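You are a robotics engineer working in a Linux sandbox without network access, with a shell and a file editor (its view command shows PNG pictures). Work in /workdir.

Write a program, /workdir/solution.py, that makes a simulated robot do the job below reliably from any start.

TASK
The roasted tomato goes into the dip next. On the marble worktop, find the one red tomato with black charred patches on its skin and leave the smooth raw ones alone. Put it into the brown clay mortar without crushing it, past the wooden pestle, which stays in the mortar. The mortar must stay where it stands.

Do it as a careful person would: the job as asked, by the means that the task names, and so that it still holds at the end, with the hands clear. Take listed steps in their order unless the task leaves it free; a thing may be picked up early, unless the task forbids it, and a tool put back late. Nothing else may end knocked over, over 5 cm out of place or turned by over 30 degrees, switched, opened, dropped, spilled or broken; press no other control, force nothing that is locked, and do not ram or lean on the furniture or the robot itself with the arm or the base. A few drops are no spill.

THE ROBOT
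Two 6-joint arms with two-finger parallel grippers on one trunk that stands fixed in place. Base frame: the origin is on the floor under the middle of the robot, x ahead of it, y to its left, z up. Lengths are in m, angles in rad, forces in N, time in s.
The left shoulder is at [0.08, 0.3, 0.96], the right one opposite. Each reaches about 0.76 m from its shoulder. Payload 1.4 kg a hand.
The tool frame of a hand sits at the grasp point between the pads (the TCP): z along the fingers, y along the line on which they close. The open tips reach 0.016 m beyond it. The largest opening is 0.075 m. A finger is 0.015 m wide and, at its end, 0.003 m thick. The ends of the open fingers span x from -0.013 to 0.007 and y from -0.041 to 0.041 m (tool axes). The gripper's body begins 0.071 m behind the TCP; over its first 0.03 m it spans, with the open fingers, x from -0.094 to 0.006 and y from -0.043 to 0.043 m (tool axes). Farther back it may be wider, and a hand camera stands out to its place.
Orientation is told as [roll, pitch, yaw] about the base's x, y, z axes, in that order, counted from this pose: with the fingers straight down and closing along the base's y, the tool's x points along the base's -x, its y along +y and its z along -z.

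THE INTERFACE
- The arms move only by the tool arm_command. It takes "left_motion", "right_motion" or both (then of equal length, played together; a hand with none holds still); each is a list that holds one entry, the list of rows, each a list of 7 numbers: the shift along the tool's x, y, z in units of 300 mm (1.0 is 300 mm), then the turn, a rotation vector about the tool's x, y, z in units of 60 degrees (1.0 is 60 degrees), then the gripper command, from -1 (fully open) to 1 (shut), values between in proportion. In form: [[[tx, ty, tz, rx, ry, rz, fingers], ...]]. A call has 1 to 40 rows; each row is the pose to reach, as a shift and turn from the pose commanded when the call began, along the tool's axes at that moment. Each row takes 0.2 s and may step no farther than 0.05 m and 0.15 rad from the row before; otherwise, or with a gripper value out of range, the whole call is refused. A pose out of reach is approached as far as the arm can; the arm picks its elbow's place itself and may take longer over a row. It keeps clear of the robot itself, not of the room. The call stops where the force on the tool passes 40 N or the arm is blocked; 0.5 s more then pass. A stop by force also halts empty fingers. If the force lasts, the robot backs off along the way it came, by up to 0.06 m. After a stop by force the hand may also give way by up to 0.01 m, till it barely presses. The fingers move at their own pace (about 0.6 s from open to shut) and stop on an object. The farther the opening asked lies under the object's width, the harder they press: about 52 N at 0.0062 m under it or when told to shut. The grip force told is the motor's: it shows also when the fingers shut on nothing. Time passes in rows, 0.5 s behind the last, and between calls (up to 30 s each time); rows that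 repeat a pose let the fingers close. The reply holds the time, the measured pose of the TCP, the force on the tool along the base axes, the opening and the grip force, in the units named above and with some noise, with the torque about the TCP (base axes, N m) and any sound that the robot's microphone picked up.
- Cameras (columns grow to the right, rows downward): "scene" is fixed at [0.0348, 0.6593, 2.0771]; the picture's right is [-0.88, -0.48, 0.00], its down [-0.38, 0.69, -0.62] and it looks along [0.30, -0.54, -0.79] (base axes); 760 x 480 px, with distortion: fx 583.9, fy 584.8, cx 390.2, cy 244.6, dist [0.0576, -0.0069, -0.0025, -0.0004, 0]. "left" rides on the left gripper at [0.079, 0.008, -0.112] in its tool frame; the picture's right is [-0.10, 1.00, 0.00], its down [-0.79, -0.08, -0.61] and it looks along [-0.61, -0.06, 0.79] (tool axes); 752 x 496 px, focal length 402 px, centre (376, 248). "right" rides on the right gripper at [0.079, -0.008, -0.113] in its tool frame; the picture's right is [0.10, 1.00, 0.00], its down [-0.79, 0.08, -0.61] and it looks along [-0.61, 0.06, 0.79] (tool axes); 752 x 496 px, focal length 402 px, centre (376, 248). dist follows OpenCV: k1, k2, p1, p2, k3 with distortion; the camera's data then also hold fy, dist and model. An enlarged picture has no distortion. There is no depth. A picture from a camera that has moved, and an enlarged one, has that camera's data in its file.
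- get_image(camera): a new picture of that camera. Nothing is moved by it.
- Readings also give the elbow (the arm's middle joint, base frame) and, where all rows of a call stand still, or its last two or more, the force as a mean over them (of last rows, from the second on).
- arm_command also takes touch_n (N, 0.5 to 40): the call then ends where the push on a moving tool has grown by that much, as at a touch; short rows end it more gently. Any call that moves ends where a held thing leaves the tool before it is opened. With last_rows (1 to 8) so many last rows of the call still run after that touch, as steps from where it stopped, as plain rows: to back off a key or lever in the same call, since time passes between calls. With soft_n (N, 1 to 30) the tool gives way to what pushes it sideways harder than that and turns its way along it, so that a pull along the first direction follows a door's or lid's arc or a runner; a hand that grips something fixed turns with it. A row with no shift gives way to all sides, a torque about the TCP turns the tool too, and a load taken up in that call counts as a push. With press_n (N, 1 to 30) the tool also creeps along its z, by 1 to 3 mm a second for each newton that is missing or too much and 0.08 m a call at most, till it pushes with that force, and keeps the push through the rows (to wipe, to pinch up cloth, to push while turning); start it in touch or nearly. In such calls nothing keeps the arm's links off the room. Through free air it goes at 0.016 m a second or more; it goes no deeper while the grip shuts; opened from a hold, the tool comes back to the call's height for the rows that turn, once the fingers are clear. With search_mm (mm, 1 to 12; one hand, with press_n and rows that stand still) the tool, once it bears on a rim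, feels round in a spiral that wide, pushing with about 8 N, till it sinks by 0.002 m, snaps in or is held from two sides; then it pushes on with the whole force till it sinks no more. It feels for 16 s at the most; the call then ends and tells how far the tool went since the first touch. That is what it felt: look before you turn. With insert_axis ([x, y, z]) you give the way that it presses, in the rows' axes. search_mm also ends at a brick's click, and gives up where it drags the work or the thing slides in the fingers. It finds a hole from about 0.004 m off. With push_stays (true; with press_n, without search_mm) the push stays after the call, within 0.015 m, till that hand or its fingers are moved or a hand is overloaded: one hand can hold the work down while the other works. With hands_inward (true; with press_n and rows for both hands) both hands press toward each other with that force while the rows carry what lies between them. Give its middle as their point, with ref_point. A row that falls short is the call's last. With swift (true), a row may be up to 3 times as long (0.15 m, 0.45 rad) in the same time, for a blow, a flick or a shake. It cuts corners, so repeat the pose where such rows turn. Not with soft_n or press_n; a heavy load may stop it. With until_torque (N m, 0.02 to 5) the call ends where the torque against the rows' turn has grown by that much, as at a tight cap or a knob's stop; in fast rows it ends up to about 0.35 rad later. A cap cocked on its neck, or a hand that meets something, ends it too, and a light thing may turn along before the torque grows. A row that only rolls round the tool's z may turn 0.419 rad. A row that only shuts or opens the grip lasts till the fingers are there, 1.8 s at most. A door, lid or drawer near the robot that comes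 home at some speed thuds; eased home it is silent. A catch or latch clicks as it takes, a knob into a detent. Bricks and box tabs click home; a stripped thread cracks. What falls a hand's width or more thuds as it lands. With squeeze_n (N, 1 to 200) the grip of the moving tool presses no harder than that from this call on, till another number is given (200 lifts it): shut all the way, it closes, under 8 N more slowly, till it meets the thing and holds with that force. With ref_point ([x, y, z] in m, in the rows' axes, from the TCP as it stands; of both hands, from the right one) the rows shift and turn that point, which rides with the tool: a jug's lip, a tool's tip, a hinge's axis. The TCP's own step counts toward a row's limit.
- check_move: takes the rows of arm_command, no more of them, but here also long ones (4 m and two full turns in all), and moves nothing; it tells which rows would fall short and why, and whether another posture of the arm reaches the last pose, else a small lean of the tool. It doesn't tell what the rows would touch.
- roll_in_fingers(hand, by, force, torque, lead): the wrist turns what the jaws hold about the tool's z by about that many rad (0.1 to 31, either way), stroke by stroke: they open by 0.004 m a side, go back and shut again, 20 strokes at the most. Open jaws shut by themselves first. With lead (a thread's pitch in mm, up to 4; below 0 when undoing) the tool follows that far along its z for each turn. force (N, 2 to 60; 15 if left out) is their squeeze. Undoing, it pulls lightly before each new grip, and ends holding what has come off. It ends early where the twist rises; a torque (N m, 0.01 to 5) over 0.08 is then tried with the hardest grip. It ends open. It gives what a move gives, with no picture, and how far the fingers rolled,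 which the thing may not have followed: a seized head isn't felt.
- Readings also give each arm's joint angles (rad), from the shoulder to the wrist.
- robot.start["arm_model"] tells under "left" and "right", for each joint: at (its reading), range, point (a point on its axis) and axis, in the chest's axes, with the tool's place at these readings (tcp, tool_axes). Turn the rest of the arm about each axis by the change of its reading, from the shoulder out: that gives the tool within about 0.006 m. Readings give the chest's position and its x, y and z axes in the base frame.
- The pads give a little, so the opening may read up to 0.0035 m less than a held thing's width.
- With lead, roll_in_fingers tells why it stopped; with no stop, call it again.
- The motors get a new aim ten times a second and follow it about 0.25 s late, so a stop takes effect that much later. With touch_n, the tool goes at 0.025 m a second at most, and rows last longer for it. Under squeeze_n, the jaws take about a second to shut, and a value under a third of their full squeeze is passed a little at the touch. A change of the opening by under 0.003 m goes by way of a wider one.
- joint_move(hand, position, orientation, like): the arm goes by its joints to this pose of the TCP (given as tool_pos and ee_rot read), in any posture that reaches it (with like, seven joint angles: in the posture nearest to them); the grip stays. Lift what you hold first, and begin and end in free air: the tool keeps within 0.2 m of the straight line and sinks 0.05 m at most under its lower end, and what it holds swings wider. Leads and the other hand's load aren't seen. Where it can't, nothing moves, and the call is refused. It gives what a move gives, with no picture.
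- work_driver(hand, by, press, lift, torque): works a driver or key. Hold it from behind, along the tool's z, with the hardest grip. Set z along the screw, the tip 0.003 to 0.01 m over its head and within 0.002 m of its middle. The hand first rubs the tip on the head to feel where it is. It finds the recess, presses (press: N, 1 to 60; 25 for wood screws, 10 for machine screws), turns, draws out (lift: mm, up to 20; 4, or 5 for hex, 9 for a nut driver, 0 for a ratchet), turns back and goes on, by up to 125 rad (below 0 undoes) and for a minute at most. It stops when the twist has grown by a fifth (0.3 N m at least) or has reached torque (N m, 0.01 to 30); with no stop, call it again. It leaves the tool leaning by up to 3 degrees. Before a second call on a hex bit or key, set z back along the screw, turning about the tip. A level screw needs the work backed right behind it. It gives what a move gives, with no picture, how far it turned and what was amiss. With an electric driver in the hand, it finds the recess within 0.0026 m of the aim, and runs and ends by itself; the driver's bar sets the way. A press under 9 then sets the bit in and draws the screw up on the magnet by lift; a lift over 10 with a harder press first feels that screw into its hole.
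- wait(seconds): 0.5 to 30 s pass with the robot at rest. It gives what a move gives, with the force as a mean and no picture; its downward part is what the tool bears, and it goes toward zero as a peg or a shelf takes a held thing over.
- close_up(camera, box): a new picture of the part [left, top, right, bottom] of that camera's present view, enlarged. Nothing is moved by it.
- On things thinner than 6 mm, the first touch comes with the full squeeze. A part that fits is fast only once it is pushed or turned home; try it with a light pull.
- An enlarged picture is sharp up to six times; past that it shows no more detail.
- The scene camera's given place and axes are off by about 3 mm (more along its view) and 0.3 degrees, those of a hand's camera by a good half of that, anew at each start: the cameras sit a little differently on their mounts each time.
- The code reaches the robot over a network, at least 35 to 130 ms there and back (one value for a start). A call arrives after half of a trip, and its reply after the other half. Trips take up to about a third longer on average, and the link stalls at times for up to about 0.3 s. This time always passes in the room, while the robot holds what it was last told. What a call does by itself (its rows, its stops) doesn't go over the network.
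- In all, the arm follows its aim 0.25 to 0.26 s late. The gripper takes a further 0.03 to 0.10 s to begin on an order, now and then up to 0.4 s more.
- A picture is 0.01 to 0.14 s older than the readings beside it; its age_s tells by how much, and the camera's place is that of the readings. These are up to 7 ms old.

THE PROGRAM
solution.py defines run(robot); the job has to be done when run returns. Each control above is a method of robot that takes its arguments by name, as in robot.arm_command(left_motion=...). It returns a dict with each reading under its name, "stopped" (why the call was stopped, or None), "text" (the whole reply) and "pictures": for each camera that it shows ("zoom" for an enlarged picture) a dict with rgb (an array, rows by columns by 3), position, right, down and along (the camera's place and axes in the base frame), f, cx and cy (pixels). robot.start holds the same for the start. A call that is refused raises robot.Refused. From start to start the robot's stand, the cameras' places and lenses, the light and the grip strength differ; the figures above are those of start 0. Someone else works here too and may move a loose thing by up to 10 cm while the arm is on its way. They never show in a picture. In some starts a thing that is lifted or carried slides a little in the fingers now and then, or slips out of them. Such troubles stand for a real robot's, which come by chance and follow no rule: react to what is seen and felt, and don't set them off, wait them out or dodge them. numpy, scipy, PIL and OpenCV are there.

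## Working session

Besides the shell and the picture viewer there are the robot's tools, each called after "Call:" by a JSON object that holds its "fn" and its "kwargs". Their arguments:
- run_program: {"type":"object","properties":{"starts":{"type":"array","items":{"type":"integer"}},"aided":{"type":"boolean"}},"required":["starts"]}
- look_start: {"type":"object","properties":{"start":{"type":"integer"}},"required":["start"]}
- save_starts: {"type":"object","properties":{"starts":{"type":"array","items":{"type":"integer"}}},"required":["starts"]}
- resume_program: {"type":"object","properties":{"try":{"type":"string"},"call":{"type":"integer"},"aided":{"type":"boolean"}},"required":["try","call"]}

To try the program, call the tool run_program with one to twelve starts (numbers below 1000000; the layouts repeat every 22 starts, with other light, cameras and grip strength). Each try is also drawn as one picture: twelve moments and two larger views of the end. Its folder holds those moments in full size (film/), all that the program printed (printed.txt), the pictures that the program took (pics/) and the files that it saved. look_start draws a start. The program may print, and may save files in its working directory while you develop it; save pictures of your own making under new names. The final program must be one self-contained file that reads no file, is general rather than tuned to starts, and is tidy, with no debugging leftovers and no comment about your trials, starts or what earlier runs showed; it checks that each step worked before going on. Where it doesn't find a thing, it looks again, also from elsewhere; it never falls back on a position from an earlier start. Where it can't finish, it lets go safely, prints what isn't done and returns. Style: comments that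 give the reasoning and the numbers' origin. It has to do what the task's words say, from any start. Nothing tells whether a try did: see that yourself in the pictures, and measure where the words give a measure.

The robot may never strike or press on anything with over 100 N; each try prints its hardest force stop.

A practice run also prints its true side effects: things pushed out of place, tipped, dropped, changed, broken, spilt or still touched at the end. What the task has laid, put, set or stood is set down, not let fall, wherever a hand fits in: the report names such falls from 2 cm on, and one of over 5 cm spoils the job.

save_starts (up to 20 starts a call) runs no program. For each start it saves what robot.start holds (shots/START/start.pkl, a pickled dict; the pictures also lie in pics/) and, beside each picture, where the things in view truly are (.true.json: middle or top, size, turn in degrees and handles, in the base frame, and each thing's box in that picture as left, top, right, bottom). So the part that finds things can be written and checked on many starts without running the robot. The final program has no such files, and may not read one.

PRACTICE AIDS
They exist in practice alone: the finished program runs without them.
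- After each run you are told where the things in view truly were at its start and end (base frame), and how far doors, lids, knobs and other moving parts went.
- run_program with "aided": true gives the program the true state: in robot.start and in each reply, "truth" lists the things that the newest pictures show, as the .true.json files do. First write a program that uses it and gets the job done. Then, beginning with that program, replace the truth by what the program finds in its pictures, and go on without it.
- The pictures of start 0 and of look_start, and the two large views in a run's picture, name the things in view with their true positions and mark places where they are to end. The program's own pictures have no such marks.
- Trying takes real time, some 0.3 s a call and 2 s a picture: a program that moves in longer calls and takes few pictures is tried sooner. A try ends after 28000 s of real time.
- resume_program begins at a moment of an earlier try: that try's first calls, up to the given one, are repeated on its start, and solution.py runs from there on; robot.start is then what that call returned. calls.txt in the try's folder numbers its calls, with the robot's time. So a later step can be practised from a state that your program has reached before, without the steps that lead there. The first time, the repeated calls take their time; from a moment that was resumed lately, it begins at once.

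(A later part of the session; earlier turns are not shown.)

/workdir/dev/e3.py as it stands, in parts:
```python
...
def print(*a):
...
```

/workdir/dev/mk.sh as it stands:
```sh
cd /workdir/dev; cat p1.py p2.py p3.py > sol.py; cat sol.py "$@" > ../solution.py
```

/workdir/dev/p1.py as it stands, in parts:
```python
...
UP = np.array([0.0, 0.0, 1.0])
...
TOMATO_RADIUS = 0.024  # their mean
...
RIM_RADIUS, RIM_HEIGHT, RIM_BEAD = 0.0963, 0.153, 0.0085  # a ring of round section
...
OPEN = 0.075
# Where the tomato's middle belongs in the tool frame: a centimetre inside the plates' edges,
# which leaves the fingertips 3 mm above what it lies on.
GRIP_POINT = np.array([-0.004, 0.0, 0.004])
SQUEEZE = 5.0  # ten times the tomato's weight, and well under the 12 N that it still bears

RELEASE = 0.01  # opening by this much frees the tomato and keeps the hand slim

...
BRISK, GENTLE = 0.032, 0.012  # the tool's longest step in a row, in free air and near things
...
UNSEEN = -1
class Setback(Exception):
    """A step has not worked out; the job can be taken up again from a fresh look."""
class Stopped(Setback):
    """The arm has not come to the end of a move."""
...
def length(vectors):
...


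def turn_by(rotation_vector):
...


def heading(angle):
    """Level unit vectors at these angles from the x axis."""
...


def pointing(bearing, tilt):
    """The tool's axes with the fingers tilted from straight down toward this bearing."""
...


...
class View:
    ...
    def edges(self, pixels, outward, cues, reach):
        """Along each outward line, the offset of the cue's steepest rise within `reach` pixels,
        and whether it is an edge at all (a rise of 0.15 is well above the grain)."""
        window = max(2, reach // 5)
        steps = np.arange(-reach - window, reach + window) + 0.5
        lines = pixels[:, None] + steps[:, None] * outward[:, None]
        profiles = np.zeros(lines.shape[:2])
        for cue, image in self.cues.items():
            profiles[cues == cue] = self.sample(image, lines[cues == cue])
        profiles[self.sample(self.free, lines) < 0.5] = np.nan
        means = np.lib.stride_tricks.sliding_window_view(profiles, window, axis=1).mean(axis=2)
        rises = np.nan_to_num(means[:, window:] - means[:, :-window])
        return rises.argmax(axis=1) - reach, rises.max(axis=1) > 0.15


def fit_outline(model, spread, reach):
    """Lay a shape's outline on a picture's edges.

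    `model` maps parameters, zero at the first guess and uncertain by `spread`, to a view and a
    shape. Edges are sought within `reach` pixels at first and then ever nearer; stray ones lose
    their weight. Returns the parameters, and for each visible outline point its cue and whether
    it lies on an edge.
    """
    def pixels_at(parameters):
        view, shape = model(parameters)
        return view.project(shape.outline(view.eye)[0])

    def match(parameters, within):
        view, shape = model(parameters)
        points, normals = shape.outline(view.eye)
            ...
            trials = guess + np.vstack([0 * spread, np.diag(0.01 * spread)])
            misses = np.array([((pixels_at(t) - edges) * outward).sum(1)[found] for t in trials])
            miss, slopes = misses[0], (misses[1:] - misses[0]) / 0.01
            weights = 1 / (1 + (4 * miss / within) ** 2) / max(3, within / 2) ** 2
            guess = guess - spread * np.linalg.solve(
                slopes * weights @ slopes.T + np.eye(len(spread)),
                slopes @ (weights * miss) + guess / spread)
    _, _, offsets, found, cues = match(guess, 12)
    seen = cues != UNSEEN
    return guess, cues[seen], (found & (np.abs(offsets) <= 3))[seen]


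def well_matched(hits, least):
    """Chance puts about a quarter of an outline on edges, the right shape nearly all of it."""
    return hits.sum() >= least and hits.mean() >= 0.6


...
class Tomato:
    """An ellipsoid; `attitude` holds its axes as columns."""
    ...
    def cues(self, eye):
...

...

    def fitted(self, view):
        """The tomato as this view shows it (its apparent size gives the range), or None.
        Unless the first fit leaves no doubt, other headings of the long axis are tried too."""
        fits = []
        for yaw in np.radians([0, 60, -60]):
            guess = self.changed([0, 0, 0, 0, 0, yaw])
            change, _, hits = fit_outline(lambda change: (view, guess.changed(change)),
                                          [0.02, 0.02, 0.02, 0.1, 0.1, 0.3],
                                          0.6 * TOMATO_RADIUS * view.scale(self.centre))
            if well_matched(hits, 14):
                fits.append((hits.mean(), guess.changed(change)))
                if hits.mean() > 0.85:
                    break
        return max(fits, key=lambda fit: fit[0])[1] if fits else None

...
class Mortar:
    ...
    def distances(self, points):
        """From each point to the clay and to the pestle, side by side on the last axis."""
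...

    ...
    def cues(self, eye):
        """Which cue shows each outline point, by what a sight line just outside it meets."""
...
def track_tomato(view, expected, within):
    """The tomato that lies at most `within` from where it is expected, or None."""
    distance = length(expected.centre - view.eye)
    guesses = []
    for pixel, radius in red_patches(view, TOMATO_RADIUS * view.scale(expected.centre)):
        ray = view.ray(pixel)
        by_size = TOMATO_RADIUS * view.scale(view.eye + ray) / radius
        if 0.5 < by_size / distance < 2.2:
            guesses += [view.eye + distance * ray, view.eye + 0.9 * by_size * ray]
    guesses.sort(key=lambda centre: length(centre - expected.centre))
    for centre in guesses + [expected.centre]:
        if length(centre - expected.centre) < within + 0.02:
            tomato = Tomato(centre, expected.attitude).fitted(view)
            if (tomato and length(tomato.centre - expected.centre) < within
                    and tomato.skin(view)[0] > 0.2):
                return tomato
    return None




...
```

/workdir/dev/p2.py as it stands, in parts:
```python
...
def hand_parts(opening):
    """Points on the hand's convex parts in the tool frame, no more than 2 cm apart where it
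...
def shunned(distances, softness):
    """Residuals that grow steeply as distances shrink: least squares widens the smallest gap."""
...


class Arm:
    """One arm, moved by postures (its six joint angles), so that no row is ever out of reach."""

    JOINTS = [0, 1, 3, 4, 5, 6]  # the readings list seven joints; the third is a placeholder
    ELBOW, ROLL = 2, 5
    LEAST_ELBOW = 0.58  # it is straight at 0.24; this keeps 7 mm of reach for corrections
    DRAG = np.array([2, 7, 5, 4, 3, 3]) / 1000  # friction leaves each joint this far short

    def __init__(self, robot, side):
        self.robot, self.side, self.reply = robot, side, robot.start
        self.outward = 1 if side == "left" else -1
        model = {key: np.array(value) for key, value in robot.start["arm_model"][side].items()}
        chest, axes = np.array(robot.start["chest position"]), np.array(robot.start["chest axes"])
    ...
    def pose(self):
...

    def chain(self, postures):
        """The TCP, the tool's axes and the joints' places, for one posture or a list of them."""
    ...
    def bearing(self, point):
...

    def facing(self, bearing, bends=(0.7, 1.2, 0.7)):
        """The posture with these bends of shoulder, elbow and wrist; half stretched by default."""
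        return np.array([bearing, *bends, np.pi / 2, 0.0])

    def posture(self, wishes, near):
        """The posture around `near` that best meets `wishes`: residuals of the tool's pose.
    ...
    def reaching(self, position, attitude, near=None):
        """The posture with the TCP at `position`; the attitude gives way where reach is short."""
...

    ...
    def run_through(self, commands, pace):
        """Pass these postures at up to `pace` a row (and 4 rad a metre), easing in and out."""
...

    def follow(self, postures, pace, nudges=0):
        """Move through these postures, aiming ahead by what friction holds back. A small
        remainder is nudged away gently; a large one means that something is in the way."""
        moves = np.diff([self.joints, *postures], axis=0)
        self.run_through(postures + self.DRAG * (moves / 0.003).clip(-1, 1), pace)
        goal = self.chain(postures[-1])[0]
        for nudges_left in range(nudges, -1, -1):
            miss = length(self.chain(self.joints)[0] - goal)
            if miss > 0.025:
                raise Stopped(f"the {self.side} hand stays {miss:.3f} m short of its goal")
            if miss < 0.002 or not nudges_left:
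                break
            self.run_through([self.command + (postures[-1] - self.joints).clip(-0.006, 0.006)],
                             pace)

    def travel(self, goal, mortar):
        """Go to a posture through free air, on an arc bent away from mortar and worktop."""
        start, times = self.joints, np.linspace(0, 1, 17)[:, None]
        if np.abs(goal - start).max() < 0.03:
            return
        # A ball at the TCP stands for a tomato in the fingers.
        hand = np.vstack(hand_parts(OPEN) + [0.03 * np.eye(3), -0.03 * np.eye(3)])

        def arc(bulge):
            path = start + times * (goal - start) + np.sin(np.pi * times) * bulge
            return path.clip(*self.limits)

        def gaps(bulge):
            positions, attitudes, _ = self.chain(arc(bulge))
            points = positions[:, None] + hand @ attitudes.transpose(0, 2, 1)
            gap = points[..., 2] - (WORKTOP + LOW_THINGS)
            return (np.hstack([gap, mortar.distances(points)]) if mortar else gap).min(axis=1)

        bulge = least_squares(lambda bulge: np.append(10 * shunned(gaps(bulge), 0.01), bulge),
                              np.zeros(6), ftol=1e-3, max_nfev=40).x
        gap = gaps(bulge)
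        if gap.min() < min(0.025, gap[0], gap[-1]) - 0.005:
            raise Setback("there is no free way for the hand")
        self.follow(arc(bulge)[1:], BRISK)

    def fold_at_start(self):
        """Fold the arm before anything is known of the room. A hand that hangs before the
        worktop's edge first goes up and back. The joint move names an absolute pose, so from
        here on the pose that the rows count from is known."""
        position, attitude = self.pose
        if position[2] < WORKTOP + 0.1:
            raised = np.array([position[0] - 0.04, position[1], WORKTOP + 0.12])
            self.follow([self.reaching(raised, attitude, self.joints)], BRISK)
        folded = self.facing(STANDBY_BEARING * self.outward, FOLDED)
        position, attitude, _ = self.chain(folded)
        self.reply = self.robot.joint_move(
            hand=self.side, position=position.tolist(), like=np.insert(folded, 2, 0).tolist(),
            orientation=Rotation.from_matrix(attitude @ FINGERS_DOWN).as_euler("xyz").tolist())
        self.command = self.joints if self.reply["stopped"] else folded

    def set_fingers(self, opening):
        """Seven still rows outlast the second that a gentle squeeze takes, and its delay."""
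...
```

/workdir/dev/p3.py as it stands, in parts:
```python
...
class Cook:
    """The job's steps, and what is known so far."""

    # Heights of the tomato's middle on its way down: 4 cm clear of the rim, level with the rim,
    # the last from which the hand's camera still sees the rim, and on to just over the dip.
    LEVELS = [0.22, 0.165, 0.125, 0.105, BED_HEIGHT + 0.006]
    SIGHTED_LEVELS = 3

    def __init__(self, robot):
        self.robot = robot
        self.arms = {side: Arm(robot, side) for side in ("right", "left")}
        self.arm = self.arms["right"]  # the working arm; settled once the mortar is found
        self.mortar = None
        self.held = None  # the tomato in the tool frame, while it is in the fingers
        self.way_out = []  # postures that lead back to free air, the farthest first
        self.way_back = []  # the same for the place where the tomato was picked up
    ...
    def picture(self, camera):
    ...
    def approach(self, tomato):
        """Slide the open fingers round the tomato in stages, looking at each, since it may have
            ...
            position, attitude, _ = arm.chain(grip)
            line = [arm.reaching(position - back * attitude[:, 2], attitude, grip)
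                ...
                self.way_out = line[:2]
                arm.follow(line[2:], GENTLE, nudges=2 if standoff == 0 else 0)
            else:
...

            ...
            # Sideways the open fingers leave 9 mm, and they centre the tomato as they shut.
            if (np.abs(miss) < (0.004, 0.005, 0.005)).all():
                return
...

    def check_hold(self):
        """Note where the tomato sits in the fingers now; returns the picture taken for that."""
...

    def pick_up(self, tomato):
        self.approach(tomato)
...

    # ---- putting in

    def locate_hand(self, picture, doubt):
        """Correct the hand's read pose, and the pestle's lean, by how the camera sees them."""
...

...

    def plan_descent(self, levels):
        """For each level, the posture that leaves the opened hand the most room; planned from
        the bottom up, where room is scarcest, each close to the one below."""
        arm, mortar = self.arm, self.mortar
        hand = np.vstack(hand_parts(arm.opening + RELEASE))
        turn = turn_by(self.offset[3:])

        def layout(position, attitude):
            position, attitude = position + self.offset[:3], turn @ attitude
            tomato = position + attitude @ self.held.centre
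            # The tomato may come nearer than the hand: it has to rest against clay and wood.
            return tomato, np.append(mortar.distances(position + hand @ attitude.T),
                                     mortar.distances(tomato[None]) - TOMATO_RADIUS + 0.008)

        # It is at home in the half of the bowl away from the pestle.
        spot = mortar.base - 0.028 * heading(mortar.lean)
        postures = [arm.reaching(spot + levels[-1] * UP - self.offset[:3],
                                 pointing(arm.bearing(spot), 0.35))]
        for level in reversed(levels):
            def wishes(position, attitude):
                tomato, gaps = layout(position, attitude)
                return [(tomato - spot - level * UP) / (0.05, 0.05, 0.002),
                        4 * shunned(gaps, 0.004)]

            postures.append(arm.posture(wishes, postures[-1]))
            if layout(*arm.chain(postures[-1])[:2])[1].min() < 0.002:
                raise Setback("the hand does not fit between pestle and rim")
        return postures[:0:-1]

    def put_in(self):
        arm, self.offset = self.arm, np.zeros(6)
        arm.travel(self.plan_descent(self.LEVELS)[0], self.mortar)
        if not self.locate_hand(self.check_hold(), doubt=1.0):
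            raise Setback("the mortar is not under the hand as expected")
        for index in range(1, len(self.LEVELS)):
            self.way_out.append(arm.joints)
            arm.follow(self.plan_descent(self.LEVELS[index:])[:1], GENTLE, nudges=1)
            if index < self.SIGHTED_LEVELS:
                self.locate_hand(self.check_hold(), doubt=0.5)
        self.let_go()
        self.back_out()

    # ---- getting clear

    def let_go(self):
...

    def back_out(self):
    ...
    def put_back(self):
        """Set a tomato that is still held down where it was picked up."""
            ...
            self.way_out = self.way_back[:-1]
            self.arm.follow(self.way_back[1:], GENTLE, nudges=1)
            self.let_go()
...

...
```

View /workdir/view/a.png

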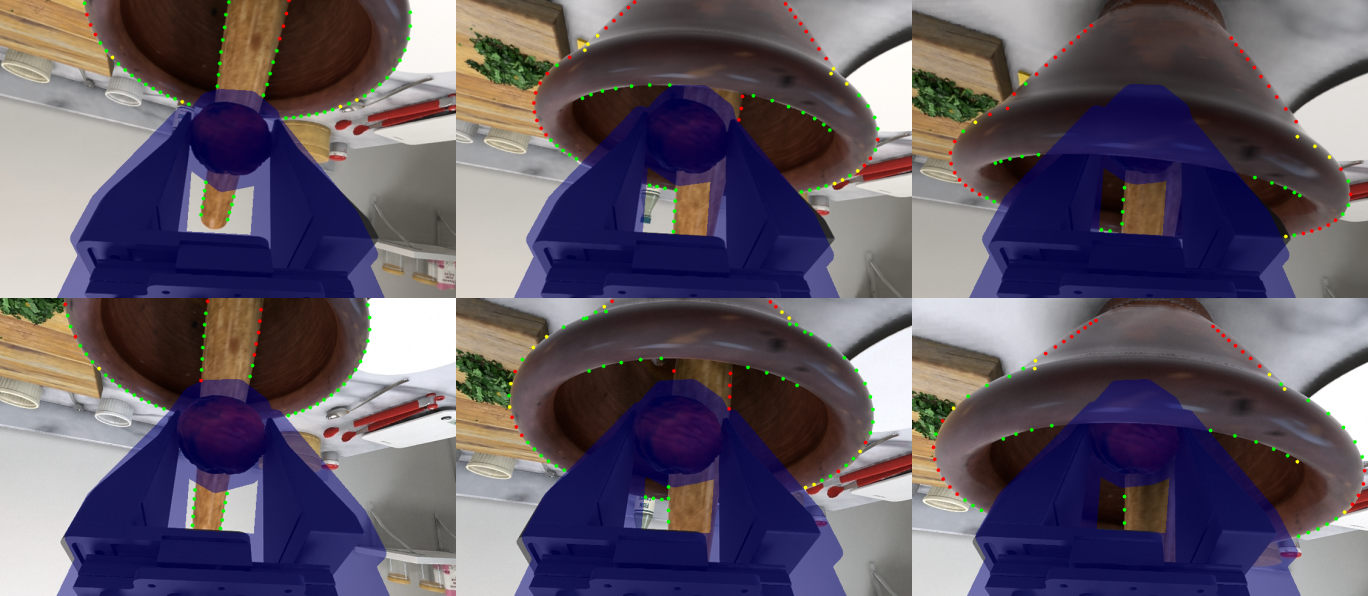

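```bash
cd /workdir/dev; cat > ed.py <<'EOF'
def edit(f,*pairs):
    s=open(f).read()
    for a,b in zip(pairs[::2],pairs[1::2]):
        if isinstance(a,tuple):
            i=s.index(a[0]);j=s.index(a[1],i) if a[1] else len(s);s=s[:i]+b+s[j:]
        else:
            assert s.count(a)==1,(s.count(a),a);s=s.replace(a,b)
    open(f,'w').write(s)
EOF
python3 - <<'EOF'
from ed import edit
edit('p1.py',
"GRIP_POINT = np.array([-0.004, 0.0, 0.004])","GRIP_POINT = np.array([-0.003, 0.0, 0.005])",
"which leaves the fingertips 3 mm above","which leaves the fingertips 5 mm above",
"(a rise of 0.15 is well above the grain)","(a rise of 0.1 is well above the grain)",
"window = max(2, reach // 5)","window = max(3, reach // 5)",
"rises.max(axis=1) > 0.15","rises.max(axis=1) > 0.1",
"""Returns the parameters, and for each visible outline point its cue and whether
    it lies on an edge.""","""Returns the parameters, and for each outline point with an edge nearby its
    cue and whether it lies right on that edge.""",
"""    seen = cues != UNSEEN
    return guess, cues[seen], (found & (np.abs(offsets) <= 3))[seen]""","""    return guess, cues[found], np.abs(offsets[found]) <= 3""",
"hits.mean() >= 0.6","hits.mean() >= 0.65",
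"def fitted(self, view):","def fitted(self, view, spread):",
"[0.02, 0.02, 0.02, 0.1, 0.1, 0.3]","[spread] * 3 + [0.15, 0.15, 0.3]",
".fitted(view)",".fitted(view, within / 8)",
)
edit('p2.py',
"        return np.array([bearing, *bends, np.pi / 2, 0.0])","        return np.array([bearing * self.hinges[0, 2], *bends, np.pi / 2, 0.0])",
"    ELBOW, ROLL = 2, 5","    SHOULDER, ELBOW, ROLL = 1, 2, 5",
("    def follow(self","    def travel(self"),'''    def follow(self, postures, pace):
        """Move through these postures, aiming ahead by what friction holds back."""
        moves = np.diff([self.joints, *postures], axis=0)
        self.run_through(postures + self.DRAG * (moves / 0.003).clip(-1, 1), pace)
        miss = length(self.pose[0] - self.chain(postures[-1])[0])
        if miss > 0.02:  # twice what friction and sag explain
            raise Stopped(f"the {self.side} hand is held up {miss:.3f} m from its goal")

''',
("        bulge = least_squares(","    def fold_at_start"),'''        # The arc starts out high, by way of the shoulder, and is drawn in as far as is safe.
        for lift in (0.3, 0.8):
            bulge = least_squares(lambda bulge: np.append(15 * shunned(gaps(bulge), 0.01), bulge),
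                                  -lift * np.eye(6)[self.SHOULDER], ftol=1e-3, max_nfev=40).x
            gap = gaps(bulge)
            if gap.min() > min(0.03, gap[0], gap[-1]) - 0.005:
                return self.follow(arc(bulge)[1:], BRISK)
        raise Setback("there is no free way for the hand")

''')
edit('p3.py',
"arm.follow(line[2:], GENTLE, nudges=2 if standoff == 0 else 0)","arm.follow(line[2:], GENTLE)",
"self.arm.follow(self.way_back[1:], GENTLE, nudges=1)","self.arm.follow(self.way_back[1:], GENTLE)",
("    def plan_descent(self","    # ---- getting clear"),'''    def plan_descent(self, levels):
        """For each level, the posture that leaves the opened hand the most room. Room is
        scarcest at the bottom, so the levels above line up over that one."""
        arm, mortar = self.arm, self.mortar
        hand = np.vstack(hand_parts(arm.opening + RELEASE))
        turn = turn_by(self.offset[3:])

        def layout(position, attitude):
            position, attitude = position + self.offset[:3], turn @ attitude
            tomato = position + attitude @ self.held.centre
            # The tomato may come nearer than the hand: it has to rest against clay and wood.
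            return tomato - mortar.base, np.append(
                mortar.distances(position + hand @ attitude.T),
                mortar.distances(tomato[None]) - TOMATO_RADIUS + 0.008)

        def wishes(position, attitude):
            tomato, gaps = layout(position, attitude)
            return [(tomato[:2] - spot[:2]) / 0.05, (tomato[2] - level) / 0.002,
                    (attitude[:, 1] - axes[:, 1]) / 2, 4 * shunned(gaps, 0.004)]

        # The search sets out from the middle of the room that the pestle leans away from.
        spot, axes = -0.028 * heading(mortar.lean), pointing(arm.bearing(mortar.base), 0.35)
        postures = [arm.reaching(mortar.base + spot + levels[-1] * UP - self.offset[:3], axes)]
        for level in reversed(levels):
            postures.append(arm.posture(wishes, postures[-1]))
            position, axes, _ = arm.chain(postures[-1])
            spot, gaps = layout(position, axes)
            if gaps.min() < 0.001:
                raise Setback("the hand does not fit between pestle and rim")
        return postures[:0:-1]

    def put_in(self):
        arm, self.offset = self.arm, np.zeros(6)
        arm.travel(self.plan_descent(self.LEVELS)[0], self.mortar)
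        if not self.locate_hand(self.check_hold(), doubt=1.0):
            raise Setback("the mortar is not under the hand as expected")
        for index, level in enumerate(self.LEVELS[1:], 1):
            self.way_out.append(arm.joints)
            arm.follow(self.plan_descent(self.LEVELS[index:])[:1], GENTLE)
            if level > self.LEVELS[-1]:  # under the rim, the tomato is hidden from the camera
                self.locate_hand(self.check_hold() if level > RIM_HEIGHT
                                 else self.picture(arm.side), doubt=0.5)
        self.let_go()
        self.back_out()

''',
"    SIGHTED_LEVELS = 3\n","")
EOF
sh mk.sh dbg.py; python3 t7.py | tail -n +4; python3 t8.py 008_start25 008_start38
```

```text
grip [ 0.632  1.03   0.58   0.89   1.569 -0.002] [0.546 0.056 0.927] [ -0. -37.  36.] 0.10174417495727539
0.2878761291503906
[ 0.175  0.588  0.58   1.254  1.553 -0.255] [-16. -20. 220.] [-12. -40.  29.] [64.2 69.9 64.7 60.6]
[ 0.19   0.689  0.58   1.314  1.6   -0.242] [-16. -20. 165.] [-10. -31.  27.] [33.8 41.8 39.  32.1]
[ 0.199  0.768  0.58   1.342  1.628 -0.23 ] [-16. -20. 125.] [ -9. -24.  26.] [17.9 22.4 29.1 11.9]
[ 0.206  0.809  0.58   1.355  1.647 -0.24 ] [-17. -20. 105.] [-10. -21.  26.] [11.3 15.6 21.9  3.6]
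[ 0.203  0.854  0.58   1.383  1.63  -0.25 ] [-22. -20.  82.] [ -8. -17.  27.] [ 7.5 10.5 11.2 -2.6]
grip [ 0.684  0.913  0.756  0.94   1.57  -0.001] [0.496 0.056 0.928] [  0. -31.  39.] 0.19647479057312012
0.29064345359802246
[ 0.186  0.507  0.63   1.433  1.505 -0.238] [-23. -16. 220.] [ -5. -33.  27.] [64.2 77.6 62.9 64.2]
[ 0.203  0.59   0.692  1.454  1.551 -0.231] [-23. -16. 165.] [ -4. -23.  26.] [35.3 50.3 36.5 35.6]
[ 0.212  0.658  0.734  1.456  1.578 -0.222] [-23. -16. 125.] [ -4. -16.  25.] [20.9 29.1 26.7 15.2]
[ 0.217  0.666  0.802  1.417  1.591 -0.223] [-24. -16. 105.] [ -4. -14.  26.] [14.2 16.  19.8  6.5]
[ 0.216  0.586  1.031  1.247  1.589 -0.222] [-25. -17.  82.] [ -5. -15.  26.] [ 8.   7.9 10.5 -1.7]
grip [ 0.612  0.769  1.002  0.869  1.571 -0.   ] [0.496 0.006 0.928] [ -0. -29.  35.] 0.11340808868408203
0.25220799446105957
[ 0.059  0.481  0.668  1.437  1.443 -0.348] [-23. -16. 220.] [ -5. -32.  27.] [64.3 77.6 62.8 64.3]
[ 0.085  0.563  0.734  1.456  1.511 -0.341] [-23. -16. 165.] [ -5. -22.  26.] [35.4 50.3 36.4 35.7]
[ 0.1    0.632  0.777  1.456  1.553 -0.331] [-23. -16. 125.] [ -4. -15.  25.] [21.3 27.8 26.6 15.3]
[ 0.104  0.616  0.886  1.383  1.562 -0.332] [-24. -16. 105.] [ -4. -14.  26.] [14.2 15.9 19.8  6.5]
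[ 0.101  0.545  1.094  1.223  1.557 -0.331] [-25. -17.  82.] [ -5. -15.  25.] [ 8.   7.9 10.5 -1.7]
grip [ 0.625  1.096  0.58   0.594  1.571 -0.   ] [0.595 0.087 0.926] [  0. -50.  36.] 0.03449869155883789
grip [0.663 1.013 0.65  1.456 2.479 1.564] [ 0.516 -0.075  0.926] [  2. -52. -53.] 0.16815924644470215
grip [0.575 0.21  1.96  0.396 2.256 0.77 ] [ 0.445 -0.148  0.926] [ -0. -50. -23.] 0.10713791847229004
[(33, 36), (0, 0), (23, 23)] 008_start25 30 True [-6.   7.1  9.1] [ 3.2 -2.9  0.2] 23 [-2.6  7.5] [-6.8 -2.4  3.5]
[(32, 45), (14, 14), (7, 7)] 008_start25 33 True [-4.8  4.8  5. ] [ 3.8 -3.5  0.2] 24 [-2.6  7.3] [-4.6 -1.5  7.8]
[(33, 43), (10, 10), (3, 3)] 008_start25 36 True [-4.   6.5  2.5] [ 3.9 -3.7  0.2] 24 [-2.6  7.3] [-4.6 -1.5  7.8]
[(32, 34), (0, 0), (24, 24)] 008_start38 20 True [-9.1  6.4 12.2] [ 1.1 -4.6  0.1] 25 [-0.5  7.9] [-4.3 -4.8  5.1]
[(38, 49), (9, 9), (6, 6)] 008_start38 23 True [-7.9  7.1  7.6] [ 0.9 -4.6  0.1] 26 [-0.7  8.2] [-4.6 -3.6  6. ]
[(27, 39), (10, 10), (3, 3)] 008_start38 26 True [-7.3  4.9  4.8] [ 0.6 -4.5  0.1] 25 [-0.7  8.2] [-4.6 -3.6  6. ]
```

Call:
{"fn": "run_program", "kwargs": {"starts": [0,25,5,11,29,14]}}

```text
start 0: the program ran to its end; ended at 87 s after 52 calls; force stops 0; side effects: roasted tomato was dropped, not set down; roasted tomato was let fall 13 cm into its place; picture: runs/009_start0/film.png
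truly, at the start (base frame, m): roasted tomato middle [0.55, 0.059, 0.925], turned -90.0 degrees; clay mortar middle [0.57, -0.2, 0.981], turned -90.0 degrees; top drawer middle [0.597, -0.4, 0.779], slid to 0.0 (shut 0.0, open 0.475); side plate middle [0.55, 0.06, 0.91], turned -90.0 degrees; wooden pestle middle [0.629, -0.173, 1.058], turned -168.0 degrees; kitchen scale tare button middle [0.684, 0.36, 0.919], slid to -0.0 (shut 0.0, open 0.002); second drawer middle [0.597, -0.4, 0.635], slid to 0.0 (shut 0.0, open 0.475); left cupboard door middle [0.399, 0.199, 0.51], turned to 0.0 degrees (shut 0.0, open 108.0)
truly, at the end (base frame, m): roasted tomato middle [0.552, -0.23, 0.958], turned -16.0 degrees; clay mortar middle [0.57, -0.2, 0.981], turned -90.0 degrees; wooden pestle middle [0.629, -0.173, 1.058], turned -167.0 degrees; kitchen scale tare button middle [0.684, 0.36, 0.919], slid to -0.0 (shut 0.0, open 0.002); top drawer middle [0.597, -0.4, 0.779], slid to 0.0 (shut 0.0, open 0.475)
truly, parts that move: top drawer slides from 0 (shut) to 475 (open) mm: 0 at the start, 0 to 0 on the way, 0 at the end; kitchen scale tare button slides from 0 (shut) to 2 (open) mm: -0 at the start, -0 to -0 on the way, -0 at the end; second drawer slides from 0 (shut) to 475 (open) mm: 0 at the start, 0 to 0 on the way, 0 at the end; left cupboard door turns from 0 (shut) to 108 (open) degrees: 0 at the start, 0 to 0 on the way, 0 at the end
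Setback: stopped in row 14 (right hand): the held thing left the tool; the commanded pose is now the measured one
Setback: stopped in row 7 (right hand): the held thing left the tool; the commanded pose is now the measured one
The roasted tomato lies in the mortar.

start 25: the program ran to its end; ended at 58 s after 34 calls; force stops 0; side effects: none; picture: runs/009_start25/film.png
truly, at the start (base frame, m): roasted tomato middle [0.55, 0.059, 0.925], turned -90.0 degrees; clay mortar middle [0.57, -0.2, 0.981], turned -90.0 degrees; top drawer middle [0.597, -0.4, 0.779], slid to 0.0 (shut 0.0, open 0.475); side plate middle [0.55, 0.06, 0.91], turned -90.0 degrees; wooden pestle middle [0.629, -0.173, 1.058], turned -168.0 degrees; kitchen scale tare button middle [0.684, 0.36, 0.919], slid to -0.0 (shut 0.0, open 0.002); second drawer middle [0.597, -0.4, 0.635], slid to 0.0 (shut 0.0, open 0.475); left cupboard door middle [0.399, 0.199, 0.51], turned to 0.0 degrees (shut 0.0, open 108.0)
truly, at the end (base frame, m): roasted tomato middle [0.55, -0.23, 0.969], turned -93.0 degrees; clay mortar middle [0.57, -0.2, 0.981], turned -90.0 degrees; wooden pestle middle [0.629, -0.173, 1.058], turned -168.0 degrees
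truly, parts that move: top drawer slides from 0 (shut) to 475 (open) mm: 0 at the start, 0 to 0 on the way, 0 at the end; kitchen scale tare button slides from 0 (shut) to 2 (open) mm: -0 at the start, -0 to -0 on the way, -0 at the end; second drawer slides from 0 (shut) to 475 (open) mm: 0 at the start, 0 to 0 on the way, 0 at the end; left cupboard door turns from 0 (shut) to 108 (open) degrees: 0 at the start, 0 to 0 on the way, 0 at the end
The roasted tomato lies in the mortar.

start 5: the program ran to its end; ended at 83 s after 50 calls; force stops 0; side effects: none; picture: runs/009_start5/film.png
truly, at the start (base frame, m): roasted tomato middle [0.5, 0.059, 0.925], turned -90.0 degrees; clay mortar middle [0.52, -0.2, 0.981], turned -90.0 degrees; side plate middle [0.5, 0.06, 0.91], turned -90.0 degrees; kitchen scale tare button middle [0.634, 0.36, 0.919], slid to -0.0 (shut 0.0, open 0.002); roasted shallot piece middle [0.498, -0.168, 0.944], turned 56.0 degrees; top drawer middle [0.547, -0.4, 0.779], slid to 0.0 (shut 0.0, open 0.475); tongs middle [0.736, 0.285, 0.915], turned 2.0 degrees; kitchen scale middle [0.72, 0.415, 0.909], turned -90.0 degrees; wooden pestle middle [0.579, -0.173, 1.058], turned -168.0 degrees; spoon middle [0.69, 0.175, 0.909], turned -2.0 degrees
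truly, at the end (base frame, m): roasted tomato middle [0.49, -0.221, 0.971], turned -99.0 degrees; clay mortar middle [0.52, -0.2, 0.981], turned -90.0 degrees; roasted shallot piece middle [0.498, -0.168, 0.944], turned 56.0 degrees; wooden pestle middle [0.579, -0.173, 1.058], turned -167.0 degrees; kitchen scale tare button middle [0.634, 0.36, 0.919], slid to -0.0 (shut 0.0, open 0.002); top drawer middle [0.547, -0.4, 0.779], slid to 0.0 (shut 0.0, open 0.475); side plate middle [0.5, 0.06, 0.91], turned -90.0 degrees
truly, parts that move: kitchen scale tare button slides from 0 (shut) to 2 (open) mm: -0 at the start, -0 to -0 on the way, -0 at the end; top drawer slides from 0 (shut) to 475 (open) mm: 0 at the start, 0 to 0 on the way, 0 at the end; second drawer slides from 0 (shut) to 475 (open) mm: 0 at the start, 0 to 0 on the way, 0 at the end
Setback: stopped in row 11 (right hand): the held thing left the tool; the commanded pose is now the measured one
The roasted tomato lies in the mortar.

start 11: the program ran to its end; ended at 54 s after 32 calls; force stops 0; side effects: none; picture: runs/009_start11/film.png
truly, at the start (base frame, m): roasted tomato middle [0.5, 0.059, 0.925], turned -90.0 degrees; clay mortar middle [0.52, -0.2, 0.981], turned -90.0 degrees; side plate middle [0.5, 0.06, 0.91], turned -90.0 degrees; kitchen scale tare button middle [0.634, 0.36, 0.919], slid to -0.0 (shut 0.0, open 0.002); top drawer middle [0.547, -0.4, 0.779], slid to 0.0 (shut 0.0, open 0.475); wooden pestle middle [0.579, -0.173, 1.058], turned -168.0 degrees; tongs middle [0.736, 0.285, 0.915], turned 2.0 degrees; kitchen scale middle [0.72, 0.415, 0.909], turned -90.0 degrees
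truly, at the end (base frame, m): roasted tomato middle [0.492, -0.223, 0.97], turned -91.0 degrees; clay mortar middle [0.52, -0.2, 0.981], turned -90.0 degrees; wooden pestle middle [0.579, -0.173, 1.058], turned -167.0 degrees; top drawer middle [0.547, -0.4, 0.779], slid to 0.0 (shut 0.0, open 0.475); kitchen scale tare button middle [0.634, 0.36, 0.919], slid to -0.0 (shut 0.0, open 0.002); side plate middle [0.5, 0.06, 0.91], turned -90.0 degrees
truly, parts that move: kitchen scale tare button slides from 0 (shut) to 2 (open) mm: -0 at the start, -0 to -0 on the way, -0 at the end; top drawer slides from 0 (shut) to 475 (open) mm: 0 at the start, 0 to 0 on the way, 0 at the end; second drawer slides from 0 (shut) to 475 (open) mm: 0 at the start, 0 to 0 on the way, 0 at the end
The roasted tomato lies in the mortar.

start 29: the program ran to its end; ended at 52 s after 32 calls; force stops 0; side effects: none; picture: runs/009_start29/film.png
truly, at the start (base frame, m): roasted tomato middle [0.5, 0.009, 0.925], turned -90.0 degrees; clay mortar middle [0.52, -0.25, 0.981], turned -90.0 degrees; side plate middle [0.5, 0.01, 0.91], turned -90.0 degrees; top drawer middle [0.547, -0.45, 0.779], slid to 0.0 (shut 0.0, open 0.475); wooden pestle middle [0.579, -0.223, 1.058], turned -168.0 degrees; tongs middle [0.736, 0.235, 0.915], turned 2.0 degrees
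truly, at the end (base frame, m): roasted tomato middle [0.489, -0.269, 0.97], turned -91.0 degrees; clay mortar middle [0.52, -0.25, 0.981], turned -90.0 degrees; wooden pestle middle [0.579, -0.223, 1.058], turned -167.0 degrees
truly, parts that move: top drawer slides from 0 (shut) to 475 (open) mm: 0 at the start, 0 to 0 on the way, 0 at the end; kitchen scale tare button slides from 0 (shut) to 2 (open) mm: -0 at the start, -0 to -0 on the way, -0 at the end; second drawer slides from 0 (shut) to 475 (open) mm: 0 at the start, 0 to 0 on the way, 0 at the end
The roasted tomato lies in the mortar.

start 14: the program ran to its end; ended at 63 s after 35 calls; force stops 0; side effects: none; picture: runs/009_start14/film.png
truly, at the start (base frame, m): roasted tomato middle [0.5, 0.059, 0.925], turned -90.0 degrees; clay mortar middle [0.52, -0.2, 0.981], turned -90.0 degrees; side plate middle [0.5, 0.06, 0.91], turned -90.0 degrees; kitchen scale tare button middle [0.634, 0.36, 0.919], slid to -0.0 (shut 0.0, open 0.002); top drawer middle [0.547, -0.4, 0.779], slid to 0.0 (shut 0.0, open 0.475); tongs middle [0.736, 0.285, 0.915], turned 2.0 degrees; wooden pestle middle [0.579, -0.173, 1.058], turned -168.0 degrees; kitchen scale middle [0.72, 0.415, 0.909], turned -90.0 degrees
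truly, at the end (base frame, m): roasted tomato middle [0.499, -0.229, 0.968], turned -84.0 degrees; clay mortar middle [0.52, -0.2, 0.981], turned -90.0 degrees; wooden pestle middle [0.579, -0.173, 1.058], turned -168.0 degrees; kitchen scale tare button middle [0.634, 0.36, 0.919], slid to -0.0 (shut 0.0, open 0.002); top drawer middle [0.547, -0.4, 0.779], slid to 0.0 (shut 0.0, open 0.475); side plate middle [0.5, 0.06, 0.91], turned -90.0 degrees
truly, parts that move: kitchen scale tare button slides from 0 (shut) to 2 (open) mm: -0 at the start, -0 to -0 on the way, -0 at the end; top drawer slides from 0 (shut) to 475 (open) mm: 0 at the start, 0 to 0 on the way, 0 at the end; second drawer slides from 0 (shut) to 475 (open) mm: 0 at the start, 0 to 0 on the way, 0 at the end
The roasted tomato lies in the mortar.
```

```bash
cd /workdir/runs; grep -v -E "get_image|close_up|plan_desc" 009_start0/out.txt | sed -n '13,70p' | cut -c1-150; echo; grep -v -E "get_image|close_up|plan_desc" 009_start5/out.txt | sed -n '13,60p'| cut -c1-150; cd ../dev; python3 sh2.py 3 0.6 009_start0 $(python3 -c "
import re
last=None
for l in open('../runs/009_start0/out.txt'):
    if l[0].isdigit(): last=l.split()[0]
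    if 'check_hold' in l or 'sight_tomato [' in l or 'is_in_mortar' in l: print(last)")
```

```text
   # track (array([518.1,  58.9, 923. ]), [0.86, 0.07])
15 arm_command right 7 t 20.8 [507.4  50.4 936.8] [  0. -32.  38.] F [-6. -5. -2.] 0.075 
   # track (array([518.7,  57.7, 923.3]), [0.89, 0.07])
17 arm_command right 2 t 22.2 [514.1  52.6 929.1] [  0. -32.  38.] F [-0.  2.  1.] 0.075 
   # track (array([520.3,  55.5, 923.4]), [0.91, 0.06])
19 arm_command right 7 t 26.3 [514.5  52.7 927.9] [  0. -32.  38.] F [-5. -4. -0.] 0.0498 
   # track (array([519.6,  57.2, 923.3]), [0.89, 0.08])
   # check_hold [-3.3  0.4  7.4] 0.1s
21 arm_command right 14 t 30.6 [ 473.    18.9 1006.2] [  0. -31.  38.] F [-6. -4. -4.] 0.0307 stopped in row 14 (right hand): the held thing left the 
22 arm_command right 14 t 33.9 [ 473.6   22.1 1007.8] [  0. -32.  38.] F [6. 5. 3.] 0.0 
   # sight_mortar (array([ 563.5, -189.5,  900. ]), 24, array([1.2, 2.1, 0. ])) 0.9s
25 arm_command right 29 t 41.4 [ 287.8 -411.3 1083.8] [  1. -71. -27.] F [1. 1. 2.] 0.075 
   # track (array([560.8,  60. , 922. ]), [0.73, 0.22])
   # sight_tomato [560.8  60.  922. ] 0.2s
28 arm_command right 32 t 48.9 [ 504.6   22.  1009. ] [ -0. -39.  36.] F [-3. -3. -0.] 0.075 
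   # track (array([567.9,  60.3, 918.6]), [0.94, 0.01])
30 arm_command right 7 t 51.2 [535.5  38.6 969.8] [ -0. -40.  35.] F [-5. -4. -1.] 0.075 
   # track (array([570.7,  56.3, 920.5]), [0.96, 0.0])
32 arm_command right 6 t 53.4 [559.6  50.4 935.7] [  0. -40.  34.] F [-8. -5. -2.] 0.075 
   # track (array([570.2,  55.7, 923.1]), [0.96, 0.02])
34 arm_command right 2 t 54.7 [565.2  54.3 928.8] [  0. -40.  34.] F [-9. -6. -2.] 0.075 
   # track (array([570.4,  55.5, 923.8]), [0.96, 0.02])
36 arm_command right 7 t 58.4 [565.5  54.1 929.2] [ -0. -40.  34.] F [-6. -3. -0.] 0.0518 
   # track (array([570.3,  58.5, 923.3]), [0.96, 0.02])
   # check_hold [-1.1  1.   8.7] 0.2s
38 arm_command right 14 t 62.1 [512.6  18.2 995.6] [ -0. -39.  34.] F [5. 3. 1.] 0.0518 
39 arm_command right 19 t 66.9 [ 539.1 -212.5 1122.7] [-11. -39.  29.] F [3. 1. 1.] 0.0518 
   # track (array([ 545.4, -211.1, 1115.1]), [0.95, 0.04])
   # check_hold [-0.1  0.1 10. ] 0.2s
   # locate_hand (np.True_, array([-9.3,  9.5,  4.5]), array([-0.2, -0.8,  0.3]), 25, array([-2. ,  7.6,  0. ])) 0.2s
41 arm_command right 8 t 69.7 [ 551. -219. 1082.] [-11. -33.  31.] F [1. 0. 0.] 0.0413 stopped in row 7 (right hand): the held thing left the tool; th
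42 arm_command right 6 t 72.2 [ 537.3 -214.7 1126. ] [-11. -39.  29.] F [-8. -0. -8.] 0.0 
   # sight_mortar (array([ 566.1, -190.6,  900. ]), 23, array([2. , 3.6, 0. ])) 0.7s
45 arm_command right 18 t 77.2 [ 286.9 -410.7 1083.5] [  0. -72. -26.] F [1. 1. 0.] 0.0749 
   # track (array([1110.1,  427.2,  923.7]), [0.99, 0.0])
   # track (array([1101.3, -911.4,  920.5]), [0.94, 0.0])
   # sight_tomato None 0.5s
50 arm_command right 20 t 82.7 [ 572.  -203.3 1126.6] [ 50.   5. -92.] F [-5. -0. -3.] 0.0749 
   # tomato_is_in_mortar True 0.1s
52 arm_command right 20 t 87.4 [ 287.1 -409.6 1084.4] [  1. -71. -27.] F [ 1. -2.  2.] 0.0749 

14 arm_command right 2 t 17.7 [496.   58.2 927.4] [ -0. -30.  39.] F [-6. -4. -2.] 0.075 
   # track (array([500.6,  62.7, 923.4]), [0.88, 0.08])
16 arm_command right 7 t 21.4 [497.9  60.8 927.3] [  0. -31.  39.] F [-0.  0.  1.] 0.0516 
   # track (array([501.3,  64.8, 923. ]), [0.88, 0.09])
   # check_hold [-2.2  1.   6.3] 0.1s
18 arm_command right 14 t 24.2 [470.9  36.2 980.1] [  0. -30.  39.] F [5. 5. 3.] 0.036 stopped in row 11 (right hand): the held thing left the tool; t
19 arm_command right 10 t 26.9 [ 458.6   26.1 1006.1] [  0. -30.  39.] F [-6. -5. -5.] 0.0 
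   # sight_mortar (array([ 508.8, -210.5,  900. ]), 24, array([-3.1,  6.4,  0. ])) 1.0s
22 arm_command right 29 t 34.6 [ 289.2 -410.2 1082.9] [ -0. -71. -26.] F [ 1. -1.  4.] 0.0748 
   # track (array([475.1,  37.1, 926.5]), [0.7, 0.18])
   # sight_tomato [477.7  40.2 922. ] 0.2s
25 arm_command right 28 t 41.4 [ 438.1    7.1 1013.8] [  0. -29.  39.] F [0. 1. 2.] 0.0748 
   # track (array([489.8,  51.5, 923.4]), [0.78, 0.1])
27 arm_command right 7 t 43.8 [464.5  31.2 974. ] [ -0. -30.  39.] F [-4. -4. -2.] 0.0748 
   # track (array([489.6,  52.9, 923.4]), [0.81, 0.1])
29 arm_command right 6 t 45.9 [481.4  45.6 936.4] [ -0. -30.  40.] F [-0. -1.  1.] 0.0748 
   # track (array([488.8,  55. , 923.3]), [0.85, 0.1])
31 arm_command right 2 t 47.4 [484.3  50.7 926.8] [ -0. -30.  40.] F [-3. -4. -0.] 0.0748 
   # track (array([488.5,  55.7, 923. ]), [0.86, 0.09])
33 arm_command right 7 t 51.0 [484.9  51.8 926.4] [ -0. -30.  40.] F [-4. -4.  0.] 0.0498 
   # track (array([489.3,  57.3, 922.7]), [0.86, 0.1])
   # check_hold [-4.1  1.4  6.7] 0.1s
35 arm_command right 14 t 54.5 [ 447.6   19.  1004.5] [ -0. -29.  40.] F [8. 6. 3.] 0.0498 
36 arm_command right 16 t 58.5 [ 480.  -230.8 1117.1] [ -7. -30.  28.] F [-4.  0. -4.] 0.0496 
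   # track (array([ 486.9, -227. , 1113.4]), [0.86, 0.1])
   # check_hold [-5.   0.9  7.1] 0.1s
   # locate_hand (np.True_, array([-14.2, -11.4,   6.4]), array([ 2.6,  0.8, -0.2]), 26, array([-3.7,  7. ,  0. ])) 0.2s
38 arm_command right 8 t 61.3 [ 494.1 -220.6 1062.3] [ -9. -21.  31.] F [2. 1. 2.] 0.0496 
   # track (array([ 500.5, -216.6, 1057.2]), [0.87, 0.09])
   # check_hold [-5.3  1.4  7.3] 0.1s
   # locate_hand (np.True_, array([-13.7, -13.2,   4.6]), array([ 2.3,  1. , -0.3]), 27, array([-3.8,  6.9,  0. ])) 0.1s
40 arm_command right 5 t 63.4 [ 493.1 -217.5 1020.2] [ -8. -13.  30.] F [-11.  -4.  -8.] 0.0496 
   # locate_hand (np.True_, array([-13.8, -13.6,   3.8]), array([ 2.1,  1. , -0.3]), 27, array([-3.8,  6.9,  0. ])) 0.1s
42 arm_command right 2 t 64.7 [ 495.1 -218.3 1003.5] [ -8. -13.  30.] F [6. 1. 3.] 0.0496 
   # locate_hand (np.True_, array([-12.5, -12.7,   2.8]), array([ 2.5,  0.4, -0.3]), 27, array([-3.8,  7. ,  0. ])) 0.2s
44 arm_command right 3 t 66.3 [ 489.  -222.8  981.7] [ -9. -12.  32.] F [6. 1. 3.] 0.0496 
   # let_go [-26.8 -21.   78.4] [4.4 7.9 6.1 1.4]
45 arm_command right 7 t 68.5 [ 492.6 -221.5  980.1] [ -9. -13.  32.] F [2. 0. 0.] 0.0596 
46 arm_command right 18 t 72.6 [ 483.5 -228.6 1109.9] [ -7. -29.  29.] F [ 0.  1. -2.] 0.0596 
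48 arm_command right 24 t 78.2 [ 523.3 -136.4 1131.1] [ 48.   8. -82.] F [ 0. -0.  2.] 0.0746 
   # tomato_is_in_mortar True 0.2s
50 arm_command right 21 t 83.2 [ 289.5 -410.1 1082.4] [ -1. -71. -25.] F [ 1. -1.  3.] 0.0746 
```

View /workdir/view/a.png

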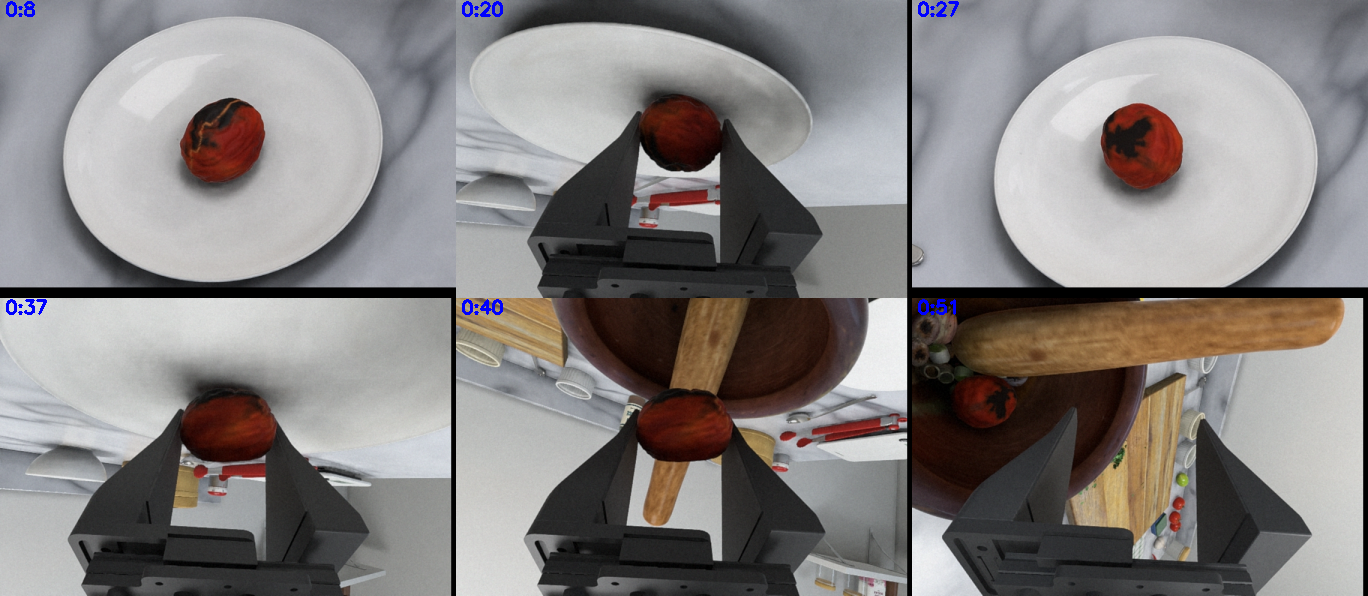

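```bash
cd /workdir/dev; for r in 25 11 29 14; do grep -E "check_hold|let_go" ../runs/009_start$r/out.txt | sed 's/.*# //; s/ [0-9.]*s$//' | tr '\n' ' '; echo; done
python3 - <<'EOF'
from ed import edit
edit('p1.py',
("# Where the tomato's middle belongs","RELEASE ="),'''# Where the tomato's middle belongs in the tool frame: as deep between the plates as it can be
# with the fingertips just clear of what it lies on, so that it has room to slide.
GRIP_POINT = np.array([-0.004, 0.0, 0.001])
SQUEEZE = 7.0  # over ten times the tomato's weight, well under the 12 N that its skin bears
''')
edit('p3.py',
"(0.004, 0.005, 0.005)","(0.003, 0.005, 0.003)",
("    def pick_up(self","    # ---- putting in"),'''    def insist_on_hold(self):
        """A tomato that sits near the fingers' edge or tips is set down, to be gripped anew."""
        x, _, z = self.held.centre
        if x > 0.003 or z > 0.009:
            self.put_back()
            raise Setback("the tomato sat too near the edge of the fingers")

    def pick_up(self, tomato):
        self.approach(tomato)
        self.way_back = self.way_out + [self.arm.joints]
        self.held = Tomato(GRIP_POINT, self.arm.pose[1].T @ tomato.attitude)
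        self.arm.set_fingers(0)
        self.check_hold()
        self.back_out()
        self.check_hold()
        self.insist_on_hold()

''',
'''            raise Setback("the mortar is not under the hand as expected")
''','''            raise Setback("the mortar is not under the hand as expected")
        self.insist_on_hold()
''')
EOF
sh mk.sh dbg.py
cat > st.py <<'EOF'
import sys,glob,re
for f in sorted(sum([glob.glob(f'/workdir/runs/{p}_*/out.txt') for p in sys.argv[1:]],[])):
    o=[];n=0
    for l in open(f):
        if 'check_hold' in l: o.append((f'{n}t ' if n>1 else '')+'h'+re.sub(r'\s+',',',re.search(r'\[\s*(.*?)\s*\]',l)[1]));n=0
        elif '# track' in l: n+=1; o+=['trackNone'] if 'None' in l else []
        elif 'let_go' in l: o.append('go'+re.sub(r'\s+',' ',l.split('let_go')[1]))
        elif 'False' in l or ('None' in l and 'sight' in l): o.append(l.split()[1]+'!')
        elif 'stopped' in l: o.append('STOP@z'+re.search(r'\[(.*?)\]',l)[1].split()[2])
    print(f.split('/')[3][9:],*o)
EOF
```

```text
check_hold [-0.9  2.2  9.3] check_hold [-1.2  1.6  9. ] check_hold [-1.5  2.3  9.2] let_go [-16.3 -26.6  85.2] [ 7.1 11.7 11.   1.8] 
check_hold [-4.7 -1.1  5. ] check_hold [-4.7 -1.3  4.9] check_hold [-5.3 -1.4  5.5] let_go [-25.  -22.5  79.1] [4.6 8.1 6.7 1.7] 
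check_hold [-2.2  1.8  7.2] check_hold [-2.4  1.7  7.6] check_hold [-3.1  1.7  8.9] let_go [-29.4 -17.8  76.9] [ 6.4  6.2  5.3 -2. ] 
check_hold [-4.2 -1.4  6.1] check_hold [-4.1 -0.9  6.1] check_hold [-4.6 -1.2  7. ] let_go [-24.2 -26.2  78. ] [2.4 8.3 4.5 3. ] 
```

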